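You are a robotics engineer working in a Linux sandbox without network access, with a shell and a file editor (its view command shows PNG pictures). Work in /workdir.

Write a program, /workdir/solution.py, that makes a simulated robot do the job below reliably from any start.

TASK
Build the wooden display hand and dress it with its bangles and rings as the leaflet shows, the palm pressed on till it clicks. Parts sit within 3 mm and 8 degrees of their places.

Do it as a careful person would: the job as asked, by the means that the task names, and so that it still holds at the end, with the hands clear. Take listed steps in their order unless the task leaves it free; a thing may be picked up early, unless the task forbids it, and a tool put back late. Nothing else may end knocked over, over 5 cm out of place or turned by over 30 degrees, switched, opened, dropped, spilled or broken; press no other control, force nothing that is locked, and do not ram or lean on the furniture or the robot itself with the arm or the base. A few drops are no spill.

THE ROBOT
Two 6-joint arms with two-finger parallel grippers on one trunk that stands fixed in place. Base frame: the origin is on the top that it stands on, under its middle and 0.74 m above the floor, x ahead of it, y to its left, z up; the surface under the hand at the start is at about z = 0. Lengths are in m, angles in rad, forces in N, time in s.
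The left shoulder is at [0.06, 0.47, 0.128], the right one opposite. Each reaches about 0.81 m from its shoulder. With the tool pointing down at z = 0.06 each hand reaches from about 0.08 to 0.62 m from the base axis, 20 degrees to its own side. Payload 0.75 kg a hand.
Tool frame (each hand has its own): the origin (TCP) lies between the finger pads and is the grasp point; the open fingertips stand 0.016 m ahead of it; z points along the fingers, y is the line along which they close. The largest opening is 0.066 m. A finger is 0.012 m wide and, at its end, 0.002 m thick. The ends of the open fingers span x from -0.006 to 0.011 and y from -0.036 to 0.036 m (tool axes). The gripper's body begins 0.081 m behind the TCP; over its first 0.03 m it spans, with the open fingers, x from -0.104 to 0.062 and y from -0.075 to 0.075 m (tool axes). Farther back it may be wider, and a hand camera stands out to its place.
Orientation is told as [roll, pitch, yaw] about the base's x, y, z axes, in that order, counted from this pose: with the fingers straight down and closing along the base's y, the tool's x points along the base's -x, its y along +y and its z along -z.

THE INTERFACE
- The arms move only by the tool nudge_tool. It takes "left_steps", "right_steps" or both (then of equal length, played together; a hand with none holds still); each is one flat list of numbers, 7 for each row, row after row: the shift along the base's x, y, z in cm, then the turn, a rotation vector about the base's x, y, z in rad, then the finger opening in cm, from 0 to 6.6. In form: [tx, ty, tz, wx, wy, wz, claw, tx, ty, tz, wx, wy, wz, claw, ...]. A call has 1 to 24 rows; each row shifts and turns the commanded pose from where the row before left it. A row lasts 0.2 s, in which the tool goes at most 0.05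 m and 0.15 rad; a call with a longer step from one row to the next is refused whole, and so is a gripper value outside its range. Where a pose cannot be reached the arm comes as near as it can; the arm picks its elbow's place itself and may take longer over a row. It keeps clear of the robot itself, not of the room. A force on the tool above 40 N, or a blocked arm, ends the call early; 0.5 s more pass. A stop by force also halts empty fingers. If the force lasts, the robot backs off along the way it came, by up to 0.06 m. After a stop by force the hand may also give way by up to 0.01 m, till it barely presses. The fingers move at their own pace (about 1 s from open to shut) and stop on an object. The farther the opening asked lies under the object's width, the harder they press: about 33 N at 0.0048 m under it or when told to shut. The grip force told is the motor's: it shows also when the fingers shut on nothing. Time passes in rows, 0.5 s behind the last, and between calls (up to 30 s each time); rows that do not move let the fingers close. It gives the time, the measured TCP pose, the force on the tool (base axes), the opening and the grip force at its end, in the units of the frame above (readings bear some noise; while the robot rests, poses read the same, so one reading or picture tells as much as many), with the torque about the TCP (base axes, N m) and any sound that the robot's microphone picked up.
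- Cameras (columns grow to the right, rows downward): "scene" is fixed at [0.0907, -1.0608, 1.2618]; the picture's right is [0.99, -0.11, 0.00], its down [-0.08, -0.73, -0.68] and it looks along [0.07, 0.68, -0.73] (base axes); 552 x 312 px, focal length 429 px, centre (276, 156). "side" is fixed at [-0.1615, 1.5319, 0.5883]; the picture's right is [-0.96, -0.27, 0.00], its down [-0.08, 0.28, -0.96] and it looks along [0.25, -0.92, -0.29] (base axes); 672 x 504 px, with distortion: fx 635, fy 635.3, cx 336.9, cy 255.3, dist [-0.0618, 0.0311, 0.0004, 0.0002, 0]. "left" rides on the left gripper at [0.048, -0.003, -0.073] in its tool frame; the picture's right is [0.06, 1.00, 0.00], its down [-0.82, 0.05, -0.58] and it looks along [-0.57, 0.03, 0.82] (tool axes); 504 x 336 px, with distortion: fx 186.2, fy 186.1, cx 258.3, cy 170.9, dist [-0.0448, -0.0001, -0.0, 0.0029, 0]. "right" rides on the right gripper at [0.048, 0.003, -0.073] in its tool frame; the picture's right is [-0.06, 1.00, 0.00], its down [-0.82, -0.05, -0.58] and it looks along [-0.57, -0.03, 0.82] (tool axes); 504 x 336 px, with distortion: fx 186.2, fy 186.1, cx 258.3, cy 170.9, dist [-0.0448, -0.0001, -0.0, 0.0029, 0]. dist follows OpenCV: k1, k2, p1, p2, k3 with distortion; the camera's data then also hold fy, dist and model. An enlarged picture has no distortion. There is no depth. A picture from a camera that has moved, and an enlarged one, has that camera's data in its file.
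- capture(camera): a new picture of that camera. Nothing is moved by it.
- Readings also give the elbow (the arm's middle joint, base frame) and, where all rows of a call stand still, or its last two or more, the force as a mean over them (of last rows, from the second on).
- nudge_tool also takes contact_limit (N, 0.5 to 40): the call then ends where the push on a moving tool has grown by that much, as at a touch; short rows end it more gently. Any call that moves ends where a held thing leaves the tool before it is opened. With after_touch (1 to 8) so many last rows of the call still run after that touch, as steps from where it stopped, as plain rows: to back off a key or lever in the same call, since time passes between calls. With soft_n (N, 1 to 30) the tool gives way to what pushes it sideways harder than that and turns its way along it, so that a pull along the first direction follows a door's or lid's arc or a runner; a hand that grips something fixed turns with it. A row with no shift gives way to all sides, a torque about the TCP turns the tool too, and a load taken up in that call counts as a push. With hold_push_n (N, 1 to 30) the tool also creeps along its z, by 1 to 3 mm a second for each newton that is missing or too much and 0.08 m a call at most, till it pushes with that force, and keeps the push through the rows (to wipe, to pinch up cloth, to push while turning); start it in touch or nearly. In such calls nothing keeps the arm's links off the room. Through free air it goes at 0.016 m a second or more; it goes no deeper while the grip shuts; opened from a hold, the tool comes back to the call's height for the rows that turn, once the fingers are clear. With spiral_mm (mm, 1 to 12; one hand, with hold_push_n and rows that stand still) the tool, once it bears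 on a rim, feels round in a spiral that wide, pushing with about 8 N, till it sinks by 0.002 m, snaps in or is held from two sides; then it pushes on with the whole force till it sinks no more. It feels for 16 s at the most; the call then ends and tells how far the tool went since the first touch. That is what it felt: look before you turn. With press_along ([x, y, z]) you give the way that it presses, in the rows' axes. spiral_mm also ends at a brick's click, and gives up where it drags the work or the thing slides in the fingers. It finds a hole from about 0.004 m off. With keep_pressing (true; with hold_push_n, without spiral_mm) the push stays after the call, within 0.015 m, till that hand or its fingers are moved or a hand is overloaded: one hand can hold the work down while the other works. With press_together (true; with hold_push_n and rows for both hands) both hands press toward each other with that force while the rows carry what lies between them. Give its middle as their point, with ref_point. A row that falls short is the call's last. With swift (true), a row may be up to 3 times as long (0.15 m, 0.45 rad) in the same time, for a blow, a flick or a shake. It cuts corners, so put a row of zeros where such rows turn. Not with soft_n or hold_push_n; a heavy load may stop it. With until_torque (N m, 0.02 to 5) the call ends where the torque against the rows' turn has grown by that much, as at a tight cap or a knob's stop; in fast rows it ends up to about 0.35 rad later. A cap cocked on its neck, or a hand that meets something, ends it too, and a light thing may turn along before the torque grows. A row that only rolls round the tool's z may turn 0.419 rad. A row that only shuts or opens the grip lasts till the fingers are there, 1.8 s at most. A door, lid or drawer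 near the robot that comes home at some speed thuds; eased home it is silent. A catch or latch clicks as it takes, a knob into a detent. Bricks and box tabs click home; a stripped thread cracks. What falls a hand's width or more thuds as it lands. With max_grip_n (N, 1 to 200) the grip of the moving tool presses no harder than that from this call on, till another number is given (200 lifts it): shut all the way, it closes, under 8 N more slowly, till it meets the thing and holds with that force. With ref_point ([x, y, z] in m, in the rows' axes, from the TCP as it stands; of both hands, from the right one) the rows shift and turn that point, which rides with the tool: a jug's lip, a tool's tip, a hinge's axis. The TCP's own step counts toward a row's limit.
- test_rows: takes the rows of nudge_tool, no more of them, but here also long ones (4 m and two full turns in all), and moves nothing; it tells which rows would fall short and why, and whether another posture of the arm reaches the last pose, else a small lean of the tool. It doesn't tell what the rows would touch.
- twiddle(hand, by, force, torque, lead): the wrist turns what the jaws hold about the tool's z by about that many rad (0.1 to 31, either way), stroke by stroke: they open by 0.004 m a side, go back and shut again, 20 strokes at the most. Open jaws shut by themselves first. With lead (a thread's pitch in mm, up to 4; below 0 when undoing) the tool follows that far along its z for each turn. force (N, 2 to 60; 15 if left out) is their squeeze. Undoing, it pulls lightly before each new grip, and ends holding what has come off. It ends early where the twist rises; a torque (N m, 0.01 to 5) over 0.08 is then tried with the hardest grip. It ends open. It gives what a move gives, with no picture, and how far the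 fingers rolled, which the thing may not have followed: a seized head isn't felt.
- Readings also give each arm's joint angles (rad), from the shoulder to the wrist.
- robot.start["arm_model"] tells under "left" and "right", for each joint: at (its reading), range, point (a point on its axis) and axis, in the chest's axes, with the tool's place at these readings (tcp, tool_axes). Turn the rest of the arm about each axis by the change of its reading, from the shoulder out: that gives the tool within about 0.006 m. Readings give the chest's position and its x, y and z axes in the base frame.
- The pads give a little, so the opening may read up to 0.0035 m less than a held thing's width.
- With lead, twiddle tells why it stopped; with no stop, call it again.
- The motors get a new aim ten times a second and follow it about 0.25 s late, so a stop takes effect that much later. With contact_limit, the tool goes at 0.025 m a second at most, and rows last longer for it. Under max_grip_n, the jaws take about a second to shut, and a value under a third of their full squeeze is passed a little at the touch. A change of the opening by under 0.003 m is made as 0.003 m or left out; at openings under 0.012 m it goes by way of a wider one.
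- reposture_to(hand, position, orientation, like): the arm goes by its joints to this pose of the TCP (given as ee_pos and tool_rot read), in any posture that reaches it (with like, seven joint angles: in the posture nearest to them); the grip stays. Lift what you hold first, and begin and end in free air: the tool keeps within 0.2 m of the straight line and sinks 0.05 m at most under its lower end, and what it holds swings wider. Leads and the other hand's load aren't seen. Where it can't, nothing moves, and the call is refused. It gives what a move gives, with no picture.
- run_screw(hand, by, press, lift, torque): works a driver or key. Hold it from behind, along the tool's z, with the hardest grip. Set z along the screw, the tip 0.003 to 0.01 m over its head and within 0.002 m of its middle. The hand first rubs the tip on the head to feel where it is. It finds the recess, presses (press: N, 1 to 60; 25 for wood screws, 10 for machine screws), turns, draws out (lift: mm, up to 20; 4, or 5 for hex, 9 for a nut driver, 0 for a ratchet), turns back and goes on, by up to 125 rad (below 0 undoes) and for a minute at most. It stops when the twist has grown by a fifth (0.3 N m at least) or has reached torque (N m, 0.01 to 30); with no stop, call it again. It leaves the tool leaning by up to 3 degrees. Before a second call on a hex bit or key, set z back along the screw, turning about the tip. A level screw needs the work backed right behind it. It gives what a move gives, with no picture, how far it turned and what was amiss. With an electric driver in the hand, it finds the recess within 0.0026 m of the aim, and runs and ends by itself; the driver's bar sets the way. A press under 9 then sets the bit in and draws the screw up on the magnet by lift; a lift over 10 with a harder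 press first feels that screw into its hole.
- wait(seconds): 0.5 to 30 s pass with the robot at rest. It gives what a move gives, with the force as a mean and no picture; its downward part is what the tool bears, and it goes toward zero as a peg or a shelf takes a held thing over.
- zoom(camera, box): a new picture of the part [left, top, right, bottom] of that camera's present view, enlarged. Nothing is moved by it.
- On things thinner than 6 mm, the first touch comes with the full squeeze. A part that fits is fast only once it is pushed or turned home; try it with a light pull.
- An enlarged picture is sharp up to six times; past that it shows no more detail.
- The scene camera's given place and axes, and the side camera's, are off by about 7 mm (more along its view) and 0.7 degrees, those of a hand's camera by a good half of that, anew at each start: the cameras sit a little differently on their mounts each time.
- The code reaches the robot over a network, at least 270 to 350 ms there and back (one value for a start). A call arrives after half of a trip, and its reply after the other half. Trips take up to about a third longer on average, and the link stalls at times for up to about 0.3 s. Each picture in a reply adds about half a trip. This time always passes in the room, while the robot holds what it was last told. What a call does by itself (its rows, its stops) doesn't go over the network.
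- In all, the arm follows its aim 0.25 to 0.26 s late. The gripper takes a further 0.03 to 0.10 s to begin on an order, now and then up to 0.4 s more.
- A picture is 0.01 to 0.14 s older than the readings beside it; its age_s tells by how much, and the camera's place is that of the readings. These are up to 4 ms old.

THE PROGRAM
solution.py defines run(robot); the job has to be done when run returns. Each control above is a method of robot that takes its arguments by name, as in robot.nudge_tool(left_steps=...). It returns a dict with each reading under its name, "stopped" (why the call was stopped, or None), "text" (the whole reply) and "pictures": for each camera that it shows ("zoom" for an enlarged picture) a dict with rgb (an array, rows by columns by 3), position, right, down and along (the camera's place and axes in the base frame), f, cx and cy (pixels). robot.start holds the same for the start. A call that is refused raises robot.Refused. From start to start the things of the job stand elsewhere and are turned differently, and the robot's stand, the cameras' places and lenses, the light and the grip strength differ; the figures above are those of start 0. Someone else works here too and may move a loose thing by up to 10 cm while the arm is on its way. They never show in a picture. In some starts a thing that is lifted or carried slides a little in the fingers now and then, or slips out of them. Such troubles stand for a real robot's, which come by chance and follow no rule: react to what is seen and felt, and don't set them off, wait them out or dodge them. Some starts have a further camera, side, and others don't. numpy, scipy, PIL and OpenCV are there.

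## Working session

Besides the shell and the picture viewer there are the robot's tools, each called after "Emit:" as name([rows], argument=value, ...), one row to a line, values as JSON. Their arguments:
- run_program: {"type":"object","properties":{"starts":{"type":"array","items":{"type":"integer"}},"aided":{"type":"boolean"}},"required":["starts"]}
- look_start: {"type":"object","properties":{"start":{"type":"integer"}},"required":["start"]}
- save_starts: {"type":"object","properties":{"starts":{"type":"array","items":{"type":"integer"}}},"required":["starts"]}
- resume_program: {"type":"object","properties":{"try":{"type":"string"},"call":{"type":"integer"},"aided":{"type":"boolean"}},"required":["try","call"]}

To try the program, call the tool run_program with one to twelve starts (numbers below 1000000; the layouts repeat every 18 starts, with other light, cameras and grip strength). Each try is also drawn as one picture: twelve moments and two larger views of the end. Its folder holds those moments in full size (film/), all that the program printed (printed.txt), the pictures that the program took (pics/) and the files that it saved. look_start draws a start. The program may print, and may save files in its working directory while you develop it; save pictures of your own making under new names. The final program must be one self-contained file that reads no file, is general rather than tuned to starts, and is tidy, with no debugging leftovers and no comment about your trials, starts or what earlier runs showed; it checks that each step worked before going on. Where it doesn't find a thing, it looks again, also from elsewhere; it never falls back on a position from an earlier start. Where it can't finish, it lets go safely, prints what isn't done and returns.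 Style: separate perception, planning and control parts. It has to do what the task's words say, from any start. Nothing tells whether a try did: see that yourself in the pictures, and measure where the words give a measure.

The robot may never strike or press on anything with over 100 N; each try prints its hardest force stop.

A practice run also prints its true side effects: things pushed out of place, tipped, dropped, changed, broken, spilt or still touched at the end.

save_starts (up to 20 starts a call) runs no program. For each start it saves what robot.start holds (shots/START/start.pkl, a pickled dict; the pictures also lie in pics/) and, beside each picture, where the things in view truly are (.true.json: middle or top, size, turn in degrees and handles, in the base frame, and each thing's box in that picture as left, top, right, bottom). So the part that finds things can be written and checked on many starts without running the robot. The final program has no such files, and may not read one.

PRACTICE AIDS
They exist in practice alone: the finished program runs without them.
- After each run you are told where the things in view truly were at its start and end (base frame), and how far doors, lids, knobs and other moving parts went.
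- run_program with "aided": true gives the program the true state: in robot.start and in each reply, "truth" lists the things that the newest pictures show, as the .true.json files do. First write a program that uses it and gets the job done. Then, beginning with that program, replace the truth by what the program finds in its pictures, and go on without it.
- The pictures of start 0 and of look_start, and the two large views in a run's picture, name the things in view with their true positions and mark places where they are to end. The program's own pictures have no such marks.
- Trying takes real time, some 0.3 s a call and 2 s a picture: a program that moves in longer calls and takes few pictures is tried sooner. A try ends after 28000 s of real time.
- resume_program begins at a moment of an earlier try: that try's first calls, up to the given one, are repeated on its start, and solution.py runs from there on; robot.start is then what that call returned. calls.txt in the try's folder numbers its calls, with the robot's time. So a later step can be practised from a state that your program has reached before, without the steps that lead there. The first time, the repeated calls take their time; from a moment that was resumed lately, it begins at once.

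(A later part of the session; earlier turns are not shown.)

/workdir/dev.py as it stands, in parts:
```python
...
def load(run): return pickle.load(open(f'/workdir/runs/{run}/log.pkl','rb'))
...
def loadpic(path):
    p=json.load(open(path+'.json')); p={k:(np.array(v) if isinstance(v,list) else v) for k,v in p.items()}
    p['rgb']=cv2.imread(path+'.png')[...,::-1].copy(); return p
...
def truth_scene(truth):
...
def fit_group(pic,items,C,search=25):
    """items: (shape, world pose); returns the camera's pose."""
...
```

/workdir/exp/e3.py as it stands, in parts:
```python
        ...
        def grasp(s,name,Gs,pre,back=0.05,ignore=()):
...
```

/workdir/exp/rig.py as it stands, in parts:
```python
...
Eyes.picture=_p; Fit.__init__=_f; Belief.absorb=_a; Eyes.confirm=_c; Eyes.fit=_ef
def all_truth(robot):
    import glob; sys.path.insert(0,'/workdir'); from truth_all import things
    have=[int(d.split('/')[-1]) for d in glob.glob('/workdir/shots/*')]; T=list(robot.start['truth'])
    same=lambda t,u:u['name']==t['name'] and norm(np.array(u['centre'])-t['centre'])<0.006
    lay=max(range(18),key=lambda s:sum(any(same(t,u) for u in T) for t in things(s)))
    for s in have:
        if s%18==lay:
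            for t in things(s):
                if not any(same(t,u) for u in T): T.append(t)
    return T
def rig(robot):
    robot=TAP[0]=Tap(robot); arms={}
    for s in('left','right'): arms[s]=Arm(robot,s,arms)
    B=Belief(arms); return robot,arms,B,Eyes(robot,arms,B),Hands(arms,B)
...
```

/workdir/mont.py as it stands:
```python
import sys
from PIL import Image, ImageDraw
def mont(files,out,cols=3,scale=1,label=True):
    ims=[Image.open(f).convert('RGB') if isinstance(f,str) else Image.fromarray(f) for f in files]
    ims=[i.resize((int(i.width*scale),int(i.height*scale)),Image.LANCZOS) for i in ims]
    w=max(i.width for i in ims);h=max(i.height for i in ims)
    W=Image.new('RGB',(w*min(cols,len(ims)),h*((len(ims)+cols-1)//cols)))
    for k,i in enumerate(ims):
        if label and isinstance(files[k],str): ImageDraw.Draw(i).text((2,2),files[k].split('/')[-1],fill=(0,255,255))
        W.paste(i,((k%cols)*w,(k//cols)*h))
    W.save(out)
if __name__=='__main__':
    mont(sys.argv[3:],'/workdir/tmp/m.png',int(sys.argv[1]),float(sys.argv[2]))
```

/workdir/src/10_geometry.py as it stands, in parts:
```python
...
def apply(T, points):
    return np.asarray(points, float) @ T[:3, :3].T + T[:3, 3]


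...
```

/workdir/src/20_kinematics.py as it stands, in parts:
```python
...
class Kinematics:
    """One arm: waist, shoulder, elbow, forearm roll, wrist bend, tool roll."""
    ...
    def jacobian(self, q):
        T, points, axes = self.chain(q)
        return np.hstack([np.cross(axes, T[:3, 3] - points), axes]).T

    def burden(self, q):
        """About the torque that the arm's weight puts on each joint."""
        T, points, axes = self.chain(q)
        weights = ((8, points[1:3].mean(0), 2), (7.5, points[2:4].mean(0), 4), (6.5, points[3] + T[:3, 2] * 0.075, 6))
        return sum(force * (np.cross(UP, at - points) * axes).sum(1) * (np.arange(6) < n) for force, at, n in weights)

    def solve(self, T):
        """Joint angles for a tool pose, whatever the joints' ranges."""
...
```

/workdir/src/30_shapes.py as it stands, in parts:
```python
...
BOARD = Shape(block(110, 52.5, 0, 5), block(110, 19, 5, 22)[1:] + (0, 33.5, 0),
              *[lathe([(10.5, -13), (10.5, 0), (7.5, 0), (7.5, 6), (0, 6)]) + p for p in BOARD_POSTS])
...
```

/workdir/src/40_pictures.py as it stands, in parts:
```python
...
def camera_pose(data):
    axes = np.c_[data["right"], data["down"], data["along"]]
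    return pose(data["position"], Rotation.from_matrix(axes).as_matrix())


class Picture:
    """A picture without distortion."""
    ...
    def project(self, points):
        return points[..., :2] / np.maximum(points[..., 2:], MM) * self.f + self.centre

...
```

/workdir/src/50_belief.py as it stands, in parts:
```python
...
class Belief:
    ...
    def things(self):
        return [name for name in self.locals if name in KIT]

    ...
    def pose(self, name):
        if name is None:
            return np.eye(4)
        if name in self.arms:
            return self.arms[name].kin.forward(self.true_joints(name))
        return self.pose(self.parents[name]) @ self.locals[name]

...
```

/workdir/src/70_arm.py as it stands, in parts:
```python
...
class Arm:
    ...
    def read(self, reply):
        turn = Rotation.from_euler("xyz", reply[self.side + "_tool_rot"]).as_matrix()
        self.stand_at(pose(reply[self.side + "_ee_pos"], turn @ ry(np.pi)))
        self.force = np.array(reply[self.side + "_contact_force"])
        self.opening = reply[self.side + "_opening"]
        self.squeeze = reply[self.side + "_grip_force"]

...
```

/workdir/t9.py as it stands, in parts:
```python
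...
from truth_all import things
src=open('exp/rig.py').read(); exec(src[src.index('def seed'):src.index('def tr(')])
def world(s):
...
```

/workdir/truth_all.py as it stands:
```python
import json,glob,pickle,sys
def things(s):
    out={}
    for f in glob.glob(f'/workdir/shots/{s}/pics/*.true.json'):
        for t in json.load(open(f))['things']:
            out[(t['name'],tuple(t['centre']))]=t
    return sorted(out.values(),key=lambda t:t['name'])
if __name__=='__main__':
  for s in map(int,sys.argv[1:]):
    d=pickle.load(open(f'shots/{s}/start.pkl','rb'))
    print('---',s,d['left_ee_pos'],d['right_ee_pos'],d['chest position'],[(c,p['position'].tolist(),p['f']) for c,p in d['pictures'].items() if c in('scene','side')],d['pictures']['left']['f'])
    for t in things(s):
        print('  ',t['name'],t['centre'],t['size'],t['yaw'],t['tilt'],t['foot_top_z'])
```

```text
truly, at the start (base frame, m): display foot middle [0.186, -0.062, 0.06], turned -91.0 degrees; wooden wrist middle [0.347, -0.024, 0.038], turned -33.0 degrees; resin bangle middle [0.148, -0.28, 0.008], turned 126.0 degrees; resin bangle middle [0.416, -0.142, 0.008], turned 171.0 degrees; resin bangle middle [0.348, -0.426, 0.008], turned -22.0 degrees; wooden thumb middle [0.208, 0.092, 0.032], turned 118.0 degrees; medium wooden finger middle [0.443, 0.218, 0.049], turned -120.0 degrees; long wooden finger middle [0.4, 0.144, 0.056], turned -120.0 degrees; medium wooden finger middle [0.357, 0.07, 0.049], turned -120.0 degrees; short wooden finger middle [0.422, 0.181, 0.041], turned -120.0 degrees; band ring middle [0.349, 0.174, 0.023], turned -120.0 degrees; band ring middle [0.314, 0.113, 0.023], turned -120.0 degrees; band ring middle [0.384, 0.234, 0.023], turned -120.0 degrees; wooden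 palm middle [0.423, -0.277, 0.015], turned -179.0 degrees; peg board middle [0.371, 0.161, 0.012], turned -120.0 degrees; leaflet middle [0.602, 0.061, 0.133], turned -90.0 degrees
truly, at the end (base frame, m): display foot middle [0.171, -0.022, 0.06], turned -118.0 degrees; wooden wrist middle [0.347, -0.024, 0.038], turned -33.0 degrees; resin bangle middle [0.148, -0.28, 0.008], turned 126.0 degrees; resin bangle middle [0.416, -0.142, 0.008], turned 171.0 degrees; resin bangle middle [0.348, -0.426, 0.008], turned -22.0 degrees; wooden thumb middle [0.208, 0.092, 0.032], turned 118.0 degrees; medium wooden finger middle [0.443, 0.218, 0.049], turned -120.0 degrees; long wooden finger middle [0.4, 0.144, 0.056], turned -120.0 degrees; medium wooden finger middle [0.357, 0.07, 0.049], turned -120.0 degrees; short wooden finger middle [0.422, 0.181, 0.041], turned -120.0 degrees; band ring middle [0.349, 0.174, 0.023], turned -120.0 degrees; band ring middle [0.314, 0.113, 0.023], turned -120.0 degrees; band ring middle [0.384, 0.234, 0.023], turned -120.0 degrees; wooden palm middle [0.423, -0.277, 0.015], turned -179.0 degrees; peg board middle [0.371, 0.161, 0.012], turned -120.0 degrees; leaflet middle [0.602, 0.061, 0.133], turned -90.0 degrees
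ows 4 F [-0.2  3.5  5.1] lead [-13  18   2  -4   2   0] op 30.0/0
    [44] r foot: ok sup 0.62 sh 0.93 sur 3.5 d [2.7 0.4 1.7] -> [187.3 -11.7   0. ] [  -0.    -0.  -157.5]
  [45] 85s r slide_foot.grasp.settle rows 2 F [1.8 2.6 4. ] lead [-13  21  -4  -3   8  -4] op 30.0/0
  [46] 87s r slide_foot.grasp.line rows 6 F [1.2 1.9 4.6] lead [-13  22   0  -3   0  -6] op 30.0/0
  [47] 89s r slide_foot.grasp.grip rows 1 F [4.2 0.1 2. ] lead [-2 22 -2  5 19 -6] op 0.0/25
Traceback (most recent call last):
  File "solution.py", line 1601, in run
    print('===== foot'); W.slide_foot(); print('TRUE',tr('foot'))
                         ~~~~~~~~~~~~^^
  File "solution.py", line 1386, in slide_foot
    self.grasp(side, "foot", grasp, grasp.pose)
    ~~~~~~~~~~^^^^^^^^^^^^^^^^^^^^^^^^^^^^^^^^^
  File "solution.py", line 1370, in grasp
    raise Trouble(f"the jaws did not close on the {name}")
<run_path>.Trouble: the jaws did not close on the foot
                                                                                                                                                                                                                                                                                                                                                                                                                                                                                                                                                                                                                                                                                                                                                                                                                                                                                                                                                                                                                                                                                                                                                                                                                                                                                                                                                                                                                                                                                                              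                                              
FAILED Trouble('the jaws did not close on the foot')

start 10: the program ran to its end; ended at 710 s after 484 calls; force stops 0; side effects: none; picture: runs/016_start10/film.png
truly, at the start (base frame, m): display foot middle [0.251, -0.08, 0.06], turned -135.0 degrees; wooden wrist middle [0.286, -0.235, 0.038], turned -128.0 degrees; resin bangle middle [0.192, -0.26, 0.008], turned -171.0 degrees; resin bangle middle [0.089, -0.322, 0.008], turned 12.0 degrees; resin bangle middle [0.472, -0.236, 0.008], turned 11.0 degrees; wooden thumb middle [0.287, 0.093, 0.032], turned -119.0 degrees; medium wooden finger middle [0.207, 0.265, 0.049], turned -125.0 degrees; long wooden finger middle [0.157, 0.194, 0.056], turned -125.0 degrees; medium wooden finger middle [0.108, 0.123, 0.049], turned -125.0 degrees; short wooden finger middle [0.182, 0.229, 0.041], turned -125.0 degrees; band ring middle [0.109, 0.228, 0.023], turned -125.0 degrees; band ring middle [0.069, 0.17, 0.023], turned -125.0 degrees; band ring middle [0.149, 0.285, 0.023], turned -125.0 degrees; wooden palm middle [0.263, -0.387, 0.015], turned -159.0 degrees; leaflet middle [0.527, 0.105, 0.133], turned -83.0 degrees; peg board middle [0.13, 0.213, 0.012], turned -125.0 degrees
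truly, at the end (base frame, m): display foot middle [0.2, 0.024, 0.06], turned 180.0 degrees; wooden wrist middle [0.199, 0.025, 0.058], turned -102.0 degrees; resin bangle middle [0.201, 0.026, 0.028], turned 111.0 degrees; resin bangle middle [0.2, 0.024, 0.043], turned 74.0 degrees; resin bangle middle [0.2, 0.025, 0.058], turned -19.0 degrees; wooden thumb middle [0.273, 0.024, 0.172], turned -49.0 degrees; medium wooden finger middle [0.234, 0.024, 0.211], turned -104.0 degrees; long wooden finger middle [0.211, 0.024, 0.221], turned -108.0 degrees; medium wooden finger middle [0.188, 0.024, 0.211], turned -18.0 degrees; short wooden finger middle [0.165, 0.025, 0.2], turned -140.0 degrees; band ring middle [0.109, 0.228, 0.023], turned -125.0 degrees; band ring middle [0.069, 0.17, 0.023], turned -125.0 degrees; band ring middle [0.234, 0.024, 0.189], turned 46.0 degrees; wooden palm middle [0.214, 0.024, 0.141], turned 179.0 degrees; leaflet middle [0.527, 0.105, 0.133], turned -83.0 degrees; peg board middle [0.13, 0.213, 0.012], turned -125.0 degrees
], 180.0, 0)] offset [-1.3 -0.5 -1.2]
===== silver ring
STATE 479
  [480] 706s l reach.go.travel rows 22 F [ 0.4 -1.  12. ] lead [ 25   8   3 -31  -4 -12] op 45.5/0
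  [481] REPLY None ["left hand out of reach, approached as far as the arm can: row 5 (row 5: the arm can't take that pose from this posture; short by 0.02 m and 0.052 rad)"]
  [481] 708s l reach.go.travel rows 22 F [-0.4  1.7  2.6] lead [-3103   298  1240  3374 -1150  -812] op 45.5/0
Traceback (most recent call last):
  File "solution.py", line 1604, in run
    s=W.take(name); W.fit(s,name); print('TRUE',tr(name.split()[-1] if name not in FINGERS else 'finger'),tr('foot'),'offset',W.offset(name)[0]/MM)
  File "solution.py", line 1400, in take
    self.grasp(side, name, grasp, hold)
    ~~~~~~~~~~^^^^^^^^^^^^^^^^^^^^^^^^^
  File "solution.py", line 1358, in grasp
    raise Trouble(f"the {name} is not where it was")
<run_path>.Trouble: the silver ring is not where it was
                                                                                                                                                                                                                                                                                                                                                                                                                                                                                                                                                                                                                                                                                                                                                                                                                                                                                                                                                                                                                                                                                                                                                                                                                                                                                                                                                                                                                                                                                                                                                            
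FAILED Trouble('the silver ring is not where it was')

start 12: the program ran to its end; ended at 84 s after 46 calls; force stops 0; side effects: none; picture: runs/016_start12/film.png
truly, at the start (base frame, m): display foot middle [0.386, 0.025, 0.06], turned 146.0 degrees; wooden wrist middle [0.313, -0.143, 0.038], turned -3.0 degrees; resin bangle middle [0.279, -0.337, 0.008], turned -93.0 degrees; resin bangle middle [0.042, -0.278, 0.008], turned -100.0 degrees; resin bangle middle [0.463, -0.163, 0.008], turned -96.0 degrees; wooden thumb middle [0.205, 0.249, 0.032], turned 60.0 degrees; medium wooden finger middle [0.339, 0.372, 0.049], turned -73.0 degrees; long wooden finger middle [0.364, 0.29, 0.056], turned -73.0 degrees; medium wooden finger middle [0.388, 0.207, 0.049], turned -73.0 degrees; short wooden finger middle [0.351, 0.331, 0.041], turned -73.0 degrees; band ring middle [0.307, 0.273, 0.023], turned -73.0 degrees; band ring middle [0.327, 0.206, 0.023], turned -73.0 degrees; band ring middle [0.287, 0.34, 0.023], turned -73.0 degrees; wooden palm middle [0.14, -0.104, 0.015], turned -150.0 degrees; necklace case middle [0.66, -0.44, 0.053], turned -87.0 degrees; necklace case middle [0.66, -0.44, 0.018], turned -94.0 degrees
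truly, at the end (base frame, m): display foot middle [0.371, 0.044, 0.06], turned 159.0 degrees; wooden wrist middle [0.313, -0.143, 0.038], turned -3.0 degrees; resin bangle middle [0.279, -0.337, 0.008], turned -93.0 degrees; resin bangle middle [0.042, -0.278, 0.008], turned -100.0 degrees; resin bangle middle [0.463, -0.163, 0.008], turned -96.0 degrees; wooden thumb middle [0.205, 0.249, 0.032], turned 60.0 degrees; medium wooden finger middle [0.339, 0.372, 0.049], turned -73.0 degrees; long wooden finger middle [0.364, 0.29, 0.056], turned -73.0 degrees; medium wooden finger middle [0.388, 0.207, 0.049], turned -73.0 degrees; short wooden finger middle [0.351, 0.331, 0.041], turned -73.0 degrees; band ring middle [0.307, 0.273, 0.023], turned -73.0 degrees; band ring middle [0.327, 0.206, 0.023], turned -73.0 degrees; band ring middle [0.287, 0.34, 0.023], turned -73.0 degrees; wooden palm middle [0.14, -0.104, 0.015], turned -150.0 degrees; peg board middle [0.332, 0.28, 0.012], turned -73.0 degrees; leaflet middle [0.564, 0.403, 0.133], turned -100.0 degrees
rip rows 1 F [ 1.  -0.4 -5.2] lead [  0 -25  -5  -1  -1  -3] op 29.9/0
  [41] 80s l slide_foot.let_go.line rows 8 F [ 0.4  1.9 -6.6] lead [ -2 -31  -2  -6   3   2] op 29.9/0
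    [42] l foot: NO sup 0.10 sh 1.00 sur 4.0 d [-11.8  -8.6   2.2] -> [313.2  51.3   0. ] [  0.    0.  160.8]
  [43] 82s l reach.go.travel rows 5 F [-8.7 13.2 -5.2] lead [ 1 11 -8 -1  7  0] op 44.9/0
    [44] l foot: NO sup 0.08 sh 0.97 sur 3.8 d [-13.9  -8.5   1.6] -> [313.2  51.3   0. ] [  0.    0.  160.8]
Traceback (most recent call last):
  File "solution.py", line 1601, in run
    print('===== foot'); W.slide_foot(); print('TRUE',tr('foot'))
                         ~~~~~~~~~~~~^^
  File "solution.py", line 1386, in slide_foot
    self.grasp(side, "foot", grasp, grasp.pose)
    ~~~~~~~~~~^^^^^^^^^^^^^^^^^^^^^^^^^^^^^^^^^
  File "solution.py", line 1358, in grasp
    raise Trouble(f"the {name} is not where it was")
<run_path>.Trouble: the foot is not where it was
                                                                                                                                                                                                                                                                                                                                                                                                                                                                                                                                                                                                                                                                                                                                                                                                                                                                                                                                                                                                                                                                                                                                                                                                                                                                                                                                                                                                                                                                                                                                                            
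FAILED Trouble('the foot is not where it was')

start 14: the program ran to its end; ended at 810 s after 534 calls; force stops 0; side effects: none; picture: runs/016_start14/film.png
truly, at the start (base frame, m): display foot middle [0.222, -0.059, 0.06], turned -165.0 degrees; wooden wrist middle [0.416, -0.147, 0.038], turned 5.0 degrees; resin bangle middle [0.453, -0.452, 0.008], turned -178.0 degrees; resin bangle middle [0.166, -0.224, 0.008], turned 146.0 degrees; resin bangle middle [0.527, -0.21, 0.008], turned 30.0 degrees; wooden thumb middle [0.283, -0.171, 0.032], turned -50.0 degrees; medium wooden finger middle [0.376, 0.252, 0.049], turned -85.0 degrees; long wooden finger middle [0.383, 0.166, 0.056], turned -85.0 degrees; medium wooden finger middle [0.39, 0.08, 0.049], turned -85.0 degrees; short wooden finger middle [0.379, 0.209, 0.041], turned -85.0 degrees; band ring middle [0.324, 0.161, 0.023], turned -85.0 degrees; band ring middle [0.33, 0.091, 0.023], turned -85.0 degrees; band ring middle [0.318, 0.231, 0.023], turned -85.0 degrees; wooden palm middle [0.312, -0.347, 0.015], turned 101.0 degrees; peg board middle [0.349, 0.163, 0.012], turned -85.0 degrees; leaflet middle [0.635, 0.129, 0.133], turned -94.0 degrees
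truly, at the end (base frame, m): display foot middle [0.206, 0.022, 0.06], turned 180.0 degrees; wooden wrist middle [0.206, 0.024, 0.058], turned 35.0 degrees; resin bangle middle [0.204, 0.024, 0.028], turned -178.0 degrees; resin bangle middle [0.206, 0.024, 0.043], turned 145.0 degrees; resin bangle middle [0.205, 0.022, 0.058], turned -4.0 degrees; wooden thumb middle [0.279, 0.021, 0.172], turned -16.0 degrees; medium wooden finger middle [0.24, 0.021, 0.211], turned -89.0 degrees; long wooden finger middle [0.217, 0.022, 0.221], turned -84.0 degrees; medium wooden finger middle [0.194, 0.023, 0.211], turned -18.0 degrees; short wooden finger middle [0.171, 0.023, 0.2], turned -107.0 degrees; band ring middle [0.193, 0.023, 0.189], turned -18.0 degrees; band ring middle [0.195, 0.022, 0.198], turned -20.0 degrees; band ring middle [0.24, 0.021, 0.189], turned 136.0 degrees; wooden palm middle [0.22, 0.022, 0.141], turned 179.0 degrees; peg board middle [0.35, 0.162, 0.012], turned -86.0 degrees
7.2 -159.6   -3.2]
    [531] l palm: NO sup 0.82 sh 0.09 sur 2.2 d [-1.8  0.6  1.1] -> [ 0.6  1.1 96.3] [ 1.   0.1 -0.3]
    [531] l third: ok sup 0.89 sh 0.64 sur 1.2 d [-0.4 -0.4  0.5] -> [10.7  0.2 89.5] [ -0.4   1.1 164.6]
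    [531] l blue ring: ok sup 0.91 sh 0.29 sur 1.8 d [ 0.3  0.3 -0.5] -> [ 4.9  0.2 18.1] [  16.6 -159.6   -3.5]
  OFFSET blue ring before [ 0.8 -0.1  6. ] now [ 0.1 -0.8  5.8] tilt [-1.   0.5] entry 57
  [532] 807s l fit.let_go.grip rows 1 F [0.3 1.1 2.6] lead [ 2 -2 -2  4 -7 -6] op 29.4/0
  [533] 809s l fit.let_go.line rows 8 F [-0.3 13.2 -7.6] lead [ -1   5 -22   6   8   4] op 29.4/0
    [534] r third: ok sup 0.76 sh 0.34 sur 1.2 d [-0.1 -0.1  0.1] -> [10.5  0.3 89.5] [ -0.4   1.1 164.6]
    [534] r blue ring: ok sup 0.97 sh 0.50 sur 0.8 d [-0.5  0.4 -0.9] -> [-0.4  0.3  8.1] [-0.9 -1.3  0. ]
TRUE [([0.193, 0.023, 0.189], -18.0, 0), ([0.195, 0.022, 0.198], -20.0, 0), ([0.24, 0.021, 0.189], 136.0, 0)] [([0.206, 0.022, 0.06], 180.0, 0)] offset [-0.4  0.3 -0.9]

start 15: the program ran to its end; ended at 91 s after 50 calls; force stops 0; side effects: show foot is still touched; picture: runs/016_start15/film.png
truly, at the start (base frame, m): display foot middle [0.156, 0.036, 0.06], turned 7.0 degrees; wooden wrist middle [0.285, 0.17, 0.038], turned -175.0 degrees; resin bangle middle [0.174, -0.244, 0.008], turned 64.0 degrees; resin bangle middle [0.359, 0.009, 0.008], turned -169.0 degrees; resin bangle middle [0.433, -0.194, 0.008], turned -103.0 degrees; wooden thumb middle [0.311, 0.406, 0.032], turned 49.0 degrees; medium wooden finger middle [0.198, 0.351, 0.049], turned -87.0 degrees; long wooden finger middle [0.203, 0.265, 0.056], turned -87.0 degrees; medium wooden finger middle [0.207, 0.18, 0.049], turned -87.0 degrees; short wooden finger middle [0.2, 0.308, 0.041], turned -87.0 degrees; band ring middle [0.144, 0.262, 0.023], turned -87.0 degrees; band ring middle [0.147, 0.192, 0.023], turned -87.0 degrees; band ring middle [0.14, 0.332, 0.023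], turned -87.0 degrees; wooden palm middle [0.298, -0.152, 0.015], turned 92.0 degrees; necklace case middle [0.56, -0.44, 0.053], turned -87.0 degrees; necklace case middle [0.56, -0.44, 0.018], turned -94.0 degrees
truly, at the end (base frame, m): display foot middle [0.193, 0.059, 0.06], turned 92.0 degrees; wooden wrist middle [0.285, 0.17, 0.038], turned -175.0 degrees; resin bangle middle [0.174, -0.244, 0.008], turned 64.0 degrees; resin bangle middle [0.359, 0.009, 0.008], turned -169.0 degrees; resin bangle middle [0.433, -0.194, 0.008], turned -103.0 degrees; wooden thumb middle [0.311, 0.406, 0.032], turned 49.0 degrees; medium wooden finger middle [0.198, 0.351, 0.049], turned -87.0 degrees; long wooden finger middle [0.203, 0.265, 0.056], turned -87.0 degrees; medium wooden finger middle [0.207, 0.18, 0.049], turned -87.0 degrees; short wooden finger middle [0.2, 0.308, 0.041], turned -87.0 degrees; band ring middle [0.147, 0.192, 0.023], turned -87.0 degrees; band ring middle [0.14, 0.332, 0.023], turned -87.0 degrees; wooden palm middle [0.298, -0.152, 0.015], turned 92.0 degrees; peg board middle [0.169, 0.264, 0.012], turned -87.0 degrees; necklace case middle [0.56, -0.44, 0.053], turned -87.0 degrees; necklace case middle [0.56, -0.44, 0.018], turned -94.0 degrees
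 0.8 -0.9  0.4] -> [206.4  54.5  -0. ] [ -0.   -0.  138.5]
  [45] 85s l slide_foot.grasp.settle rows 2 F [-1.3  5.4  0.2] lead [ -4  11   2   3   0 -11] op 30.0/0
  [46] 87s l slide_foot.grasp.line rows 6 F [ 1.  -1.3  3.7] lead [-3 15  5  4 -4 -6] op 30.0/0
  [47] 89s l slide_foot.grasp.settle rows 2 F [ 0.5 -2.4  3.8] lead [ -3  15   5   5  -2 -14] op 30.0/0
  [48] 90s l slide_foot.grasp.grip rows 1 F [-1.2  5.   3.4] lead [ -5   8   5   3  -6 -14] op 12.0/30
Traceback (most recent call last):
  File "solution.py", line 1601, in run
    print('===== foot'); W.slide_foot(); print('TRUE',tr('foot'))
                         ~~~~~~~~~~~~^^
  File "solution.py", line 1386, in slide_foot
    self.grasp(side, "foot", grasp, grasp.pose)
    ~~~~~~~~~~^^^^^^^^^^^^^^^^^^^^^^^^^^^^^^^^^
  File "solution.py", line 1370, in grasp
    raise Trouble(f"the jaws did not close on the {name}")
<run_path>.Trouble: the jaws did not close on the foot
                                                                                                                                                                                                                                                                                                                                                                                                                                                                                                                                                                                                                                                                                                                                                                                                                                                                                                                                                                                                                                                                                                                                                                                                                                                                                                                                                                                                                                                                                                              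                                              
FAILED Trouble('the jaws did not close on the foot')
```

```bash
cd /workdir
grep -A32 "===== foot" runs/016_start12/printed.txt | cut -c1-140 | grep -v settle | head -22;  grep -A40 "===== foot" runs/016_start4/printed.txt | cut -c1-140 | grep -v settle | head -18; grep -B1 -A6 -i "lift" runs/007_start8/printed.txt | head -30 | cut -c1-200; cat exp/e3.py | tail -25
```

```text
===== foot
  [25] 57s l reach.go.travel rows 16 F [ 2.8 -3.7  5. ] lead [  0 -12  10   2 -10  -7] op 44.9/0
    [26] l foot: ok sup 0.94 sh 0.95 sur 2.2 d [ 3.  -0.4 -7.7] -> [387.2  27.9  -0.1] [ -0.   -0.  145.9]
  [27] 60s l slide_foot.grasp.line rows 5 F [ 0.9 -2.2  4.6] lead [ 0 -9  3  2 -4  5] op 29.9/0
    [28] l foot: ok sup 0.93 sh 0.88 sur 0.9 d [ 0.1  0.4 -0.4] -> [386.9  28.1  -0.1] [ -0.    0.  145.9]
  [33] 67s l slide_foot.grasp.line rows 5 F [ 0.6 -2.9  4.5] lead [ 2 -7  2  1 -8 -3] op 29.9/0
  [35] 70s l slide_foot.grasp.grip rows 1 F [-5.7  7.2  0.4] lead [ 2 -8 -7  2  5  2] op 4.8/33
  [36] 71s l slide_foot.shift.line rows 3 F [ -5.6   5.9 -17.3] lead [  2 -55 -30   2  -1   4] op 4.8/32
  [37] REPLY stopped in row 8 (left hand): the held thing left the tool; the commanded pose is now the measured one ['stopped in row 8 (left
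  [37] 74s l slide_foot.travel rows 11 F [-2.1  1.1 -0.7] lead [0 0 0 0 0 0] op 0.0/26
    [38] l foot: NO sup 0.17 sh 0.77 sur 2.5 d [-0.3 -1.4  2.8] -> [18.5  0.5 77.8] [178.9   0.1 -19. ]
  [39] 76s l _run_code.slide_foot.relax rows 1 F [-0.2  1.2 -5.9] lead [  1 -27  -6  -1  -1  -2] op 0.0/26
  [40] 77s l slide_foot.let_go.grip rows 1 F [ 1.  -0.4 -5.2] lead [  0 -25  -5  -1  -1  -3] op 29.9/0
  [41] 80s l slide_foot.let_go.line rows 8 F [ 0.4  1.9 -6.6] lead [ -2 -31  -2  -6   3   2] op 29.9/0
    [42] l foot: NO sup 0.10 sh 1.00 sur 4.0 d [-11.8  -8.6   2.2] -> [313.2  51.3   0. ] [  0.    0.  160.8]
  [43] 82s l reach.go.travel rows 5 F [-8.7 13.2 -5.2] lead [ 1 11 -8 -1  7  0] op 44.9/0
    [44] l foot: NO sup 0.08 sh 0.97 sur 3.8 d [-13.9  -8.5   1.6] -> [313.2  51.3   0. ] [  0.    0.  160.8]
Traceback (most recent call last):
  File "solution.py", line 1601, in run
    print('===== foot'); W.slide_foot(); print('TRUE',tr('foot'))
                         ~~~~~~~~~~~~^^
  File "solution.py", line 1386, in slide_foot
===== foot
  [23] 54s l reach.go.travel rows 24 F [ 0.4 -0.9  3.2] lead [ 2 -2 -2 -3 -3 11] op 44.9/0
    [24] l foot: ok sup 0.97 sh 0.98 sur 2.2 d [ 3.   0.2 -2.4] -> [286.3 137.4  -0.1] [ 0.  -0.  26.8]
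  [25] 56s l slide_foot.grasp.line rows 4 F [ 0.  -1.7  3.6] lead [ 6 -2 -4 -2  1  5] op 30.0/0
    [26] l foot: ok sup 0.99 sh 0.91 sur 0.6 d [ 0.  -0.3 -0.1] -> [286.2 137.3  -0.1] [ 0.  -0.  26.9]
  [29] 61s l slide_foot.grasp.line rows 6 F [-0.4 -1.   3.3] lead [ 3 -2 -5  2  2 -3] op 30.0/0
  [30] 63s l slide_foot.grasp.grip rows 1 F [ 0.4 -1.1  6.7] lead [ 2 -1 -8 -3  6  4] op 5.0/31
  [31] 65s l slide_foot.shift.line rows 3 F [ -1.5   1.5 -18.3] lead [  3 -47 -28  -1   5   3] op 5.0/31
  [32] 70s l slide_foot.travel rows 19 F [ -4.4   5.6 -10.4] lead [  8 -24 -21  -5   7 -22] op 6.3/31
  [33] 74s l slide_foot.travel rows 18 F [-6.3  5.9 -5.3] lead [  8 -20 -23  -3  -1 -19] op 11.6/31
  [34] 79s l slide_foot.travel rows 18 F [-0.3 -7.9  8.9] lead [ 13 -18   0  16  -7 -39] op 10.6/31
    [35] l foot: NO sup 0.35 sh 0.85 sur 3.9 d [-7.2 -2.1  2.2] -> [ 2.5  0.3 80.9] [-179.9    0.1   -0.3]
  [36] 80s l _run_code.slide_foot.relax rows 1 F [-1.2  1.2 -3.5] lead [  2 -19 -14  -2   5   1] op 10.6/31
  [37] 82s l slide_foot.let_go.grip rows 1 F [-2.4  3.9 -3.5] lead [  2 -18 -14   1   5  -2] op 40.3/0
  [38] 84s l slide_foot.let_go.line rows 8 F [-0.3  0.2 -6.3] lead [  1 -38 -12   3  -1  -6] op 40.3/0
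    [39] l foot: NO sup 0.53 sh 0.94 sur 2.7 d [-9.7 -2.5  0.4] -> [276.2 138.5   0. ] [  0.    0.  162.1]
TRUE [([0.284, 0.131, 0.06], 69.0, 0)]
===== wrist
shut left n 32 t 53.4 tcp [279.3 -26.4 114. ] F [ 1.5 -1.3  6.1] open 0.0048 32.5
lifted left n 33 t 55.2 tcp [276.9 -23.  114.1] F [ -4.7  15.8 -20.4] open 0.0048 32.8
    [34] l foot: ok sup 0.98 sh 0.79 sur 0.6 d [-1.7 -1.  -0.2] -> [ 21.2  -0.3 112.3] [-179.2    0.1   14.2]
[([0.27, -0.018, 0.06], 114.0, 0)]
turned left n 35 t 59.2 tcp [338.2 -21.2 121.9] F [-10.7  22.4 -23.9] open 0.0048 33.0
set left n 36 t 60.8 tcp [339.1 -21.  114.1] F [ 3.4 -4.9 -2.5] open 0.0048 33.1
    [39] l foot: ok sup 0.96 sh 0.83 sur 1.1 d [ 3.  -3.1 -1.6] -> [336.2 -20.3  -0.1] [  0.2  -0.1 159.2]
[([0.33, -0.018, 0.06], 160.0, 0)]
--
shut right n 54 t 88.7 tcp [ 344.6 -263.2   30. ] F [-1.3 -2.6  2.9] open 0.0 23.3
lifted right n 55 t 90.9 tcp [ 345.2 -261.8   53.3] F [-0.8 -1.2 -6.9] open 0.0 23.4
    [56] r palm: NO sup 0.17 sh 0.48 sur 5.5 d [-6.9 -0.9  8.6] -> [ 3.9  1.8 10.5] [-69.9 -69.1  69.3]
[([0.337, -0.207, 0.015], -163.0, 95)]
    [58] r palm: NO sup 0.06 sh 0.48 sur 1.8 d [-0.8  2.9  2.7] -> [ 3.9  1.8 10.5] [-69.9 -69.1  69.3]
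[([0.337, -0.207, 0.015], -163.0, 95)]
===== B
grasp score 0.5799827794969881
--
  [70] REPLY stopped in row 3 (right hand): the held thing left the tool; the commanded pose is now the measured one ['stopped in row 3 (right hand): the held thing left the tool; the commanded pose i
lifted right n 70 t 112.6 tcp [ 311.9 -175.3   39. ] F [-0.8 -1.9 -1. ] open 0.0 21.6
    [71] r palm: ok sup 0.62 sh 0.63 sur 1.5 d [-0.7 -5.4 -0. ] -> [84.4 -1.7 23.6] [-72.9 -68.   68.8]
[([0.337, -0.208, 0.015], -162.0, 95)]
    [73] r palm: ok sup 0.59 sh 0.62 sur 1.3 d [ 0. -0.  0.] -> [84.4 -1.8 23.4] [-72.7 -67.8  68.9]
[([0.337, -0.208, 0.015], -162.0, 95)]
===== C
grasp score 0.5862138474414831
--
  [86] REPLY stopped in row 6 (right hand): the held thing left the tool; the commanded pose is now the measured one ['stopped in row 6 (right hand): the held thing left the tool; the commanded pose i
lifted right n 86 t 134.8 tcp [ 381.8 -178.2   41.6] F [1.6 1.1 0. ] open 0.0 25.1
    [87] r palm: NO sup 0.31 sh 0.55 sur 1.8 d [1.5 0.7 2.3] -> [85.2 32.4 11.3] [-79.1 -50.9  51. ]
            def sc(G):
                q=kin.solve(B.pose(name)@G); return min(kin.margin(q),kin.margin(kin.solve(B.pose(name)@G@pose((0,0,-back)))),0.3)+min(room.clearance(q,0.01),0.01)*30-0.02*abs(q[[3,5]]).sum()
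            G=max(Gs,key=sc); print('grasp score',sc(G))
            arms[s].claw=max(pre,0.04); H.go(s,kin.solve(B.pose(name)@G@pose((0,0,-back))))
            B.loosen(name,spread((2,2,0),(0,0,2))); E.look(s,[name]); arms[s].claw=pre
            H.line(s,B.pose(name)@G@pose((0,0,-0.022))); E.look(s,[name]); ax=B.pose(s)[:3,2]
            settle(s,B.pose(name)@G@pose((0,0,-0.018)),axis=ax,along=0.003)
            H.line(s,B.pose(name)@G,0.006); st(s,'down'); print(fmt(inverse(G)@B.between(name,s)))
            settle(s,B.pose(name)@G,axis=ax,tries=3,across=0.001); st(s,'at'); arms[s].grip(0); st(s,'shut')
            B.hang(name,s,spread(2,4),(0,0,0.01))
        grasp(s,'foot',[pose((0,0,0.105),tool_axes(a,t*DEG))@pose((-JAW_X*MM,0,-0.008)) for a in (0,np.pi) for t in (0,10,20)],0.03)
        T0=B.pose(s); H.shift(s,UP*0.012,0.004); st(s,'lifted'); E.look(s,['foot']); print(tr('foot'))
        F=B.pose('foot'); G=pose(F[:3,3]*(1,1,0)+(0.06,0,0.008),rz(heading(F[:3,0])+0.8))
        H.line(s,G@B.between('foot',s)); st(s,'turned'); H.shift(s,-UP*0.009,0.003,free=False); st(s,'set'); A.grip(0.04); B.hang('foot',None,spread(3,2)); H.shift(s,UP*0.06); E.look(s,['foot']); print(tr('foot'))
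        H.go(s,A.kin.solve(pose((0.3,0.45,0.28),tool_axes(-0.5,0))))
        s='right'; A=arms[s]
        def pg(x,y,z,turn,tilts,lean=0): return [pose(np.array((x,y,z))*MM,ry(turn*DEG)@rz(lean*DEG)@rx(np.pi/2+t*DEG)@rz(r))@pose((-JAW_X*MM,0,-0.016)) for t in tilts for r in (np.pi/2,-np.pi/2)]
        for tag,Gs,pre in (('A',pg(0,-6,2,0,[0]),0.066),('B',pg(0,3.5,81,0,[0]),0.0445),('C',pg(-63.7,-4,60.8,-24.5,[0]),0.027),('D',pg(34.5-1.7,-2.5,80,0,[0],-35),0.026)):
            print('=====',tag)
            grasp(s,'palm',Gs,pre); T0=B.pose(s)
            H.shift(s,UP*0.025,0.005); st(s,'lifted'); E.look(s,['palm']); print(tr('palm'))
            A.send([A.aim]*10); E.look(s,['palm']); print(tr('palm'))
            H.line(s,shifted(T0,UP*0.002),0.005,free=False); A.grip(pre); H.line(s,B.pose(s)@pose((0,0,-0.06)))
            E.picture(s); B.put('palm',None,[T for a,T,m in truth_scene(robot.truth) if m=='wooden palm'][0],spread((2,2,.7),(.7,.7,2)))
    finally: flush()
```

```bash
cd /workdir && cat > t17.py <<'E'
from dev import *
for run in ('012_start8','016_start2','016_start14','016_start10','016_start5'):
  s=int(run.split('start')[1]); d=pickle.load(open(f'shots/{s}/start.pkl','rb'))
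  for side in('left','right'):
    K=Kinematics(d['arm_model'][side],np.array([0,0,0.128]))
    M=[m for m in pickle.load(open(f'runs/{run}/moves.pkl','rb')) if m['side']==side]
    lead=np.array([K.solve(m['aim'])-m['q'] for m in M]); ok=(np.abs(lead).max(1)<0.15)&(np.abs(lead).max(1)>0)
    tau=np.array([-K.jacobian(m['q']).T@np.r_[m['F'],m['T']] for m in M])[ok]; bur=np.array([K.burden(m['q']) for m in M])[ok]; lead=lead[ok]; out=''
    for j in range(6):
        A=np.c_[tau[:,j],bur[:,j],np.ones(len(tau))]; c=np.linalg.lstsq(A,lead[:,j],rcond=None)[0]; r=(lead[:,j]-A@c).std()
        out+=f' | {c[0]*1e3:5.1f} {c[1]*1e3:5.1f} {c[2]*1e3:4.1f} r{r*1e3:.1f}/{lead[:,j].std()*1e3:.0f}'
    print(s,side[0],out)
E
python3 t17.py
```

```text
8 l  |   4.5   0.0  0.1 r3.5/4 |   5.3  -4.3  7.9 r12.3/17 |   2.4  -4.6  2.8 r5.2/7 |   1.3 -43.4  0.9 r4.0/7 |   0.1  -5.3 -3.7 r5.5/5 | -14.9   0.0  0.5 r5.1/5
8 r  |   0.1   0.0 -0.4 r4.2/4 |   5.8  -4.9 13.5 r16.1/21 |   2.4   1.9 -6.5 r7.7/10 |  -0.3 -14.0 -1.6 r5.3/6 |  -0.1   4.9 -6.9 r7.7/8 | -24.8   0.0 -0.3 r6.1/6
2 l  |  -0.5   0.0 -1.4 r4.0/4 |   6.0  -1.2 -4.2 r14.1/17 |   2.9  -2.9  0.4 r5.9/9 |   0.3 -22.5  1.7 r4.8/6 |  -0.5  -0.7 -3.0 r5.4/5 |  19.5   0.0  0.1 r6.4/6
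2 r  |   3.7   0.0 -5.8 r11.6/12 |   7.0  -5.9 23.1 r17.0/26 |   2.9 -40.3 97.1 r16.2/23 |   5.7  86.6 22.0 r22.4/28 |  -0.7 123.6 12.5 r25.3/34 |  45.8   0.0 -10.2 r24.0/25
14 l  |   0.1   0.0  0.3 r3.0/3 |   6.2  -2.7 -2.4 r15.0/18 |   2.5  -3.3  1.5 r5.4/8 |  -0.1 -17.5 -1.1 r4.1/5 |  -0.7  -3.9 -0.7 r5.8/6 |  21.6   0.0 -1.2 r5.6/6
14 r  |   1.2   0.0  2.6 r4.6/5 |   6.9  -3.1  9.8 r13.6/19 |   2.2  -5.1  5.4 r8.4/10 |   3.6 -31.9 -3.9 r5.5/7 |   0.8  -9.2 -4.9 r8.3/8 |  48.1   0.0  0.7 r8.3/9
10 l  |   1.1   0.0  1.1 r5.7/6 |   5.1  -4.5  5.6 r15.1/18 |   1.9  -5.7  9.1 r7.8/9 |  -0.2  -3.1  0.2 r4.9/5 |   0.3  10.8 -3.4 r7.3/7 |  32.1   0.0  0.6 r5.8/6
10 r  |   1.4   0.0  0.8 r5.4/5 |   5.4  -3.0  7.2 r14.5/19 |   3.0 -11.9 24.8 r12.7/15 |   2.5 -25.7 -4.0 r8.3/9 |   0.4  -8.3 -4.8 r12.0/12 |  64.2  -0.0  2.0 r9.3/10
5 l  |  -1.7   0.0  3.7 r3.9/4 |   1.0   2.0 -13.2 r9.5/10 |   3.4   0.8 -10.2 r4.6/11 |   3.1 -16.9 -1.1 r6.1/7 |  -0.2 -13.8  1.8 r4.5/5 |  47.0   0.0  3.5 r8.4/9
5 r  |   1.5   0.0  1.2 r7.9/8 |   6.4  -4.0 15.5 r13.8/20 |   2.4  -7.3 12.2 r11.0/12 |   4.4 -13.6 -3.2 r7.8/8 |   2.4  -6.6 -9.2 r11.1/12 |  43.9  -0.0  0.4 r10.5/11
```

```bash
cd /workdir
cat >> dev.py <<'E'

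def run_pics(run):
    """(call number, picture data) of a run's pictures"""
    calls=[l.split() for l in open(f'/workdir/runs/{run}/calls.txt')]
    pc=[int(c[0]) for c in calls if c[3] in('capture','zoom')]
    files=sorted((f for f in glob.glob(f'/workdir/runs/{run}/pics/*.json') if '/000_' not in f),key=lambda f:int(f.split('/')[-1].split('_')[0]))
    return [(n,f[:-5]) for n,f in zip(pc,files)]
def fill(pic,sh,M,mask,val):
    for q in pic.project(apply(M,sh.quads))[(apply(M,sh.quads)[...,2]>0.01).all(1)]: cv2.fillConvexPoly(mask,np.round(q).astype(np.int32),val)
E
cat > t18.py <<'E'
from t9 import *
import re
src=open('exp/rig.py').read(); exec(src[src.index('def all_truth'):src.index('def rig(')])
D=[]
for s in (0,1,2,3,4,5,6,7,10,12,14,15):
    class R: start={'truth':things(s)}
    S=truth_scene(all_truth(R))
    if not any(m=='peg board' for _,_,m in S): S.append((BOARD,[T for _,T,m in S if m=='long wooden finger'][0]@pose((0,-.0335,-.022)),'peg board'))
    ns=[int(x) for x in re.findall(r'SURVEY (\d+)',open(f'runs/016_start{s}/printed.txt').read())]
    for n,f in run_pics(f'016_start{s}'):
        if n not in ns: continue
        d=loadpic(f); p=Picture(d,'c')
        try: C,sup,_=fit_group(p,[(a,T) for a,T,m in S],camera_pose(d),30)
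        except Exception as e: print(s,n,'fail'); continue
        D.append(dict(s=s,n=n,f=f,C=C,sup=sup,S=[(T,m) for a,T,m in S])); print(s,n,'%.2f'%sup,end='; ')
pickle.dump(D,open('tmp/survey.pkl','wb'))
E
python3 t18.py; python3 - <<'E'
import pickle
from mont import mont
D=pickle.load(open('tmp/survey.pkl','rb')); mont([d['f']+'.png' for d in D if d['s'] in(0,5)]+[d['f']+'.png' for d in D if d['s'] in(1,2,3,4,6,7,10,12) and d['n'] in(10,11)][:8],'tmp/m.png',4,0.66)
E
```

```text
0 6 0.51; 0 8 0.62; 0 10 0.79; 0 12 0.92; 0 16 0.59; 0 18 0.64; 0 20 0.66; 0 22 0.67; 1 6 0.55; 1 8 0.70; 1 10 0.86; 1 12 0.94; 1 16 0.60; 1 18 0.69; 1 20 0.69; 1 22 0.65; 2 6 0.63; 2 8 0.54; 2 10 0.68; 2 12 0.72; 2 15 0.72; 2 17 0.84; 2 19 0.80; 2 21 0.70; 3 6 0.72; 3 8 0.69; 3 10 0.64; 3 12 0.70; 3 15 0.79; 3 17 0.49; 3 19 0.66; 3 21 0.89; 4 6 0.75; 4 8 0.80; 4 10 0.42; 4 12 0.48; 4 15 0.66; 4 17 0.77; 4 19 0.52; 4 21 0.70; 5 6 0.77; 5 8 0.47; 5 10 0.72; 5 12 0.86; 5 16 0.61; 5 18 0.68; 5 20 0.69; 5 22 0.84; 6 6 0.64; 6 8 0.59; 6 10 0.77; 6 12 0.72; 6 15 0.64; 6 17 0.64; 6 19 0.69; 6 21 0.76; 7 6 0.33; 7 8 0.90; 7 10 0.85; 7 12 0.98; 7 16 0.55; 7 18 0.69; 7 20 0.69; 7 22 0.93; 10 6 0.83; 10 8 fail
10 10 0.72; 10 12 0.88; 10 15 0.86; 10 17 0.94; 10 19 0.79; 10 21 0.69; 12 6 0.56; 12 8 0.74; 12 10 0.73; 12 12 0.77; 12 16 0.56; 12 18 0.81; 12 20 0.50; 12 22 0.72; 14 6 0.27; 14 8 0.83; 14 10 0.80; 14 12 0.65; 14 15 0.59; 14 17 0.73; 14 19 0.74; 14 21 0.57; 15 6 0.73; 15 8 0.98; 15 10 0.74; 15 12 0.69; 15 15 0.49; 15 17 0.62; 15 19 0.82; 15 21 0.84; 
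```

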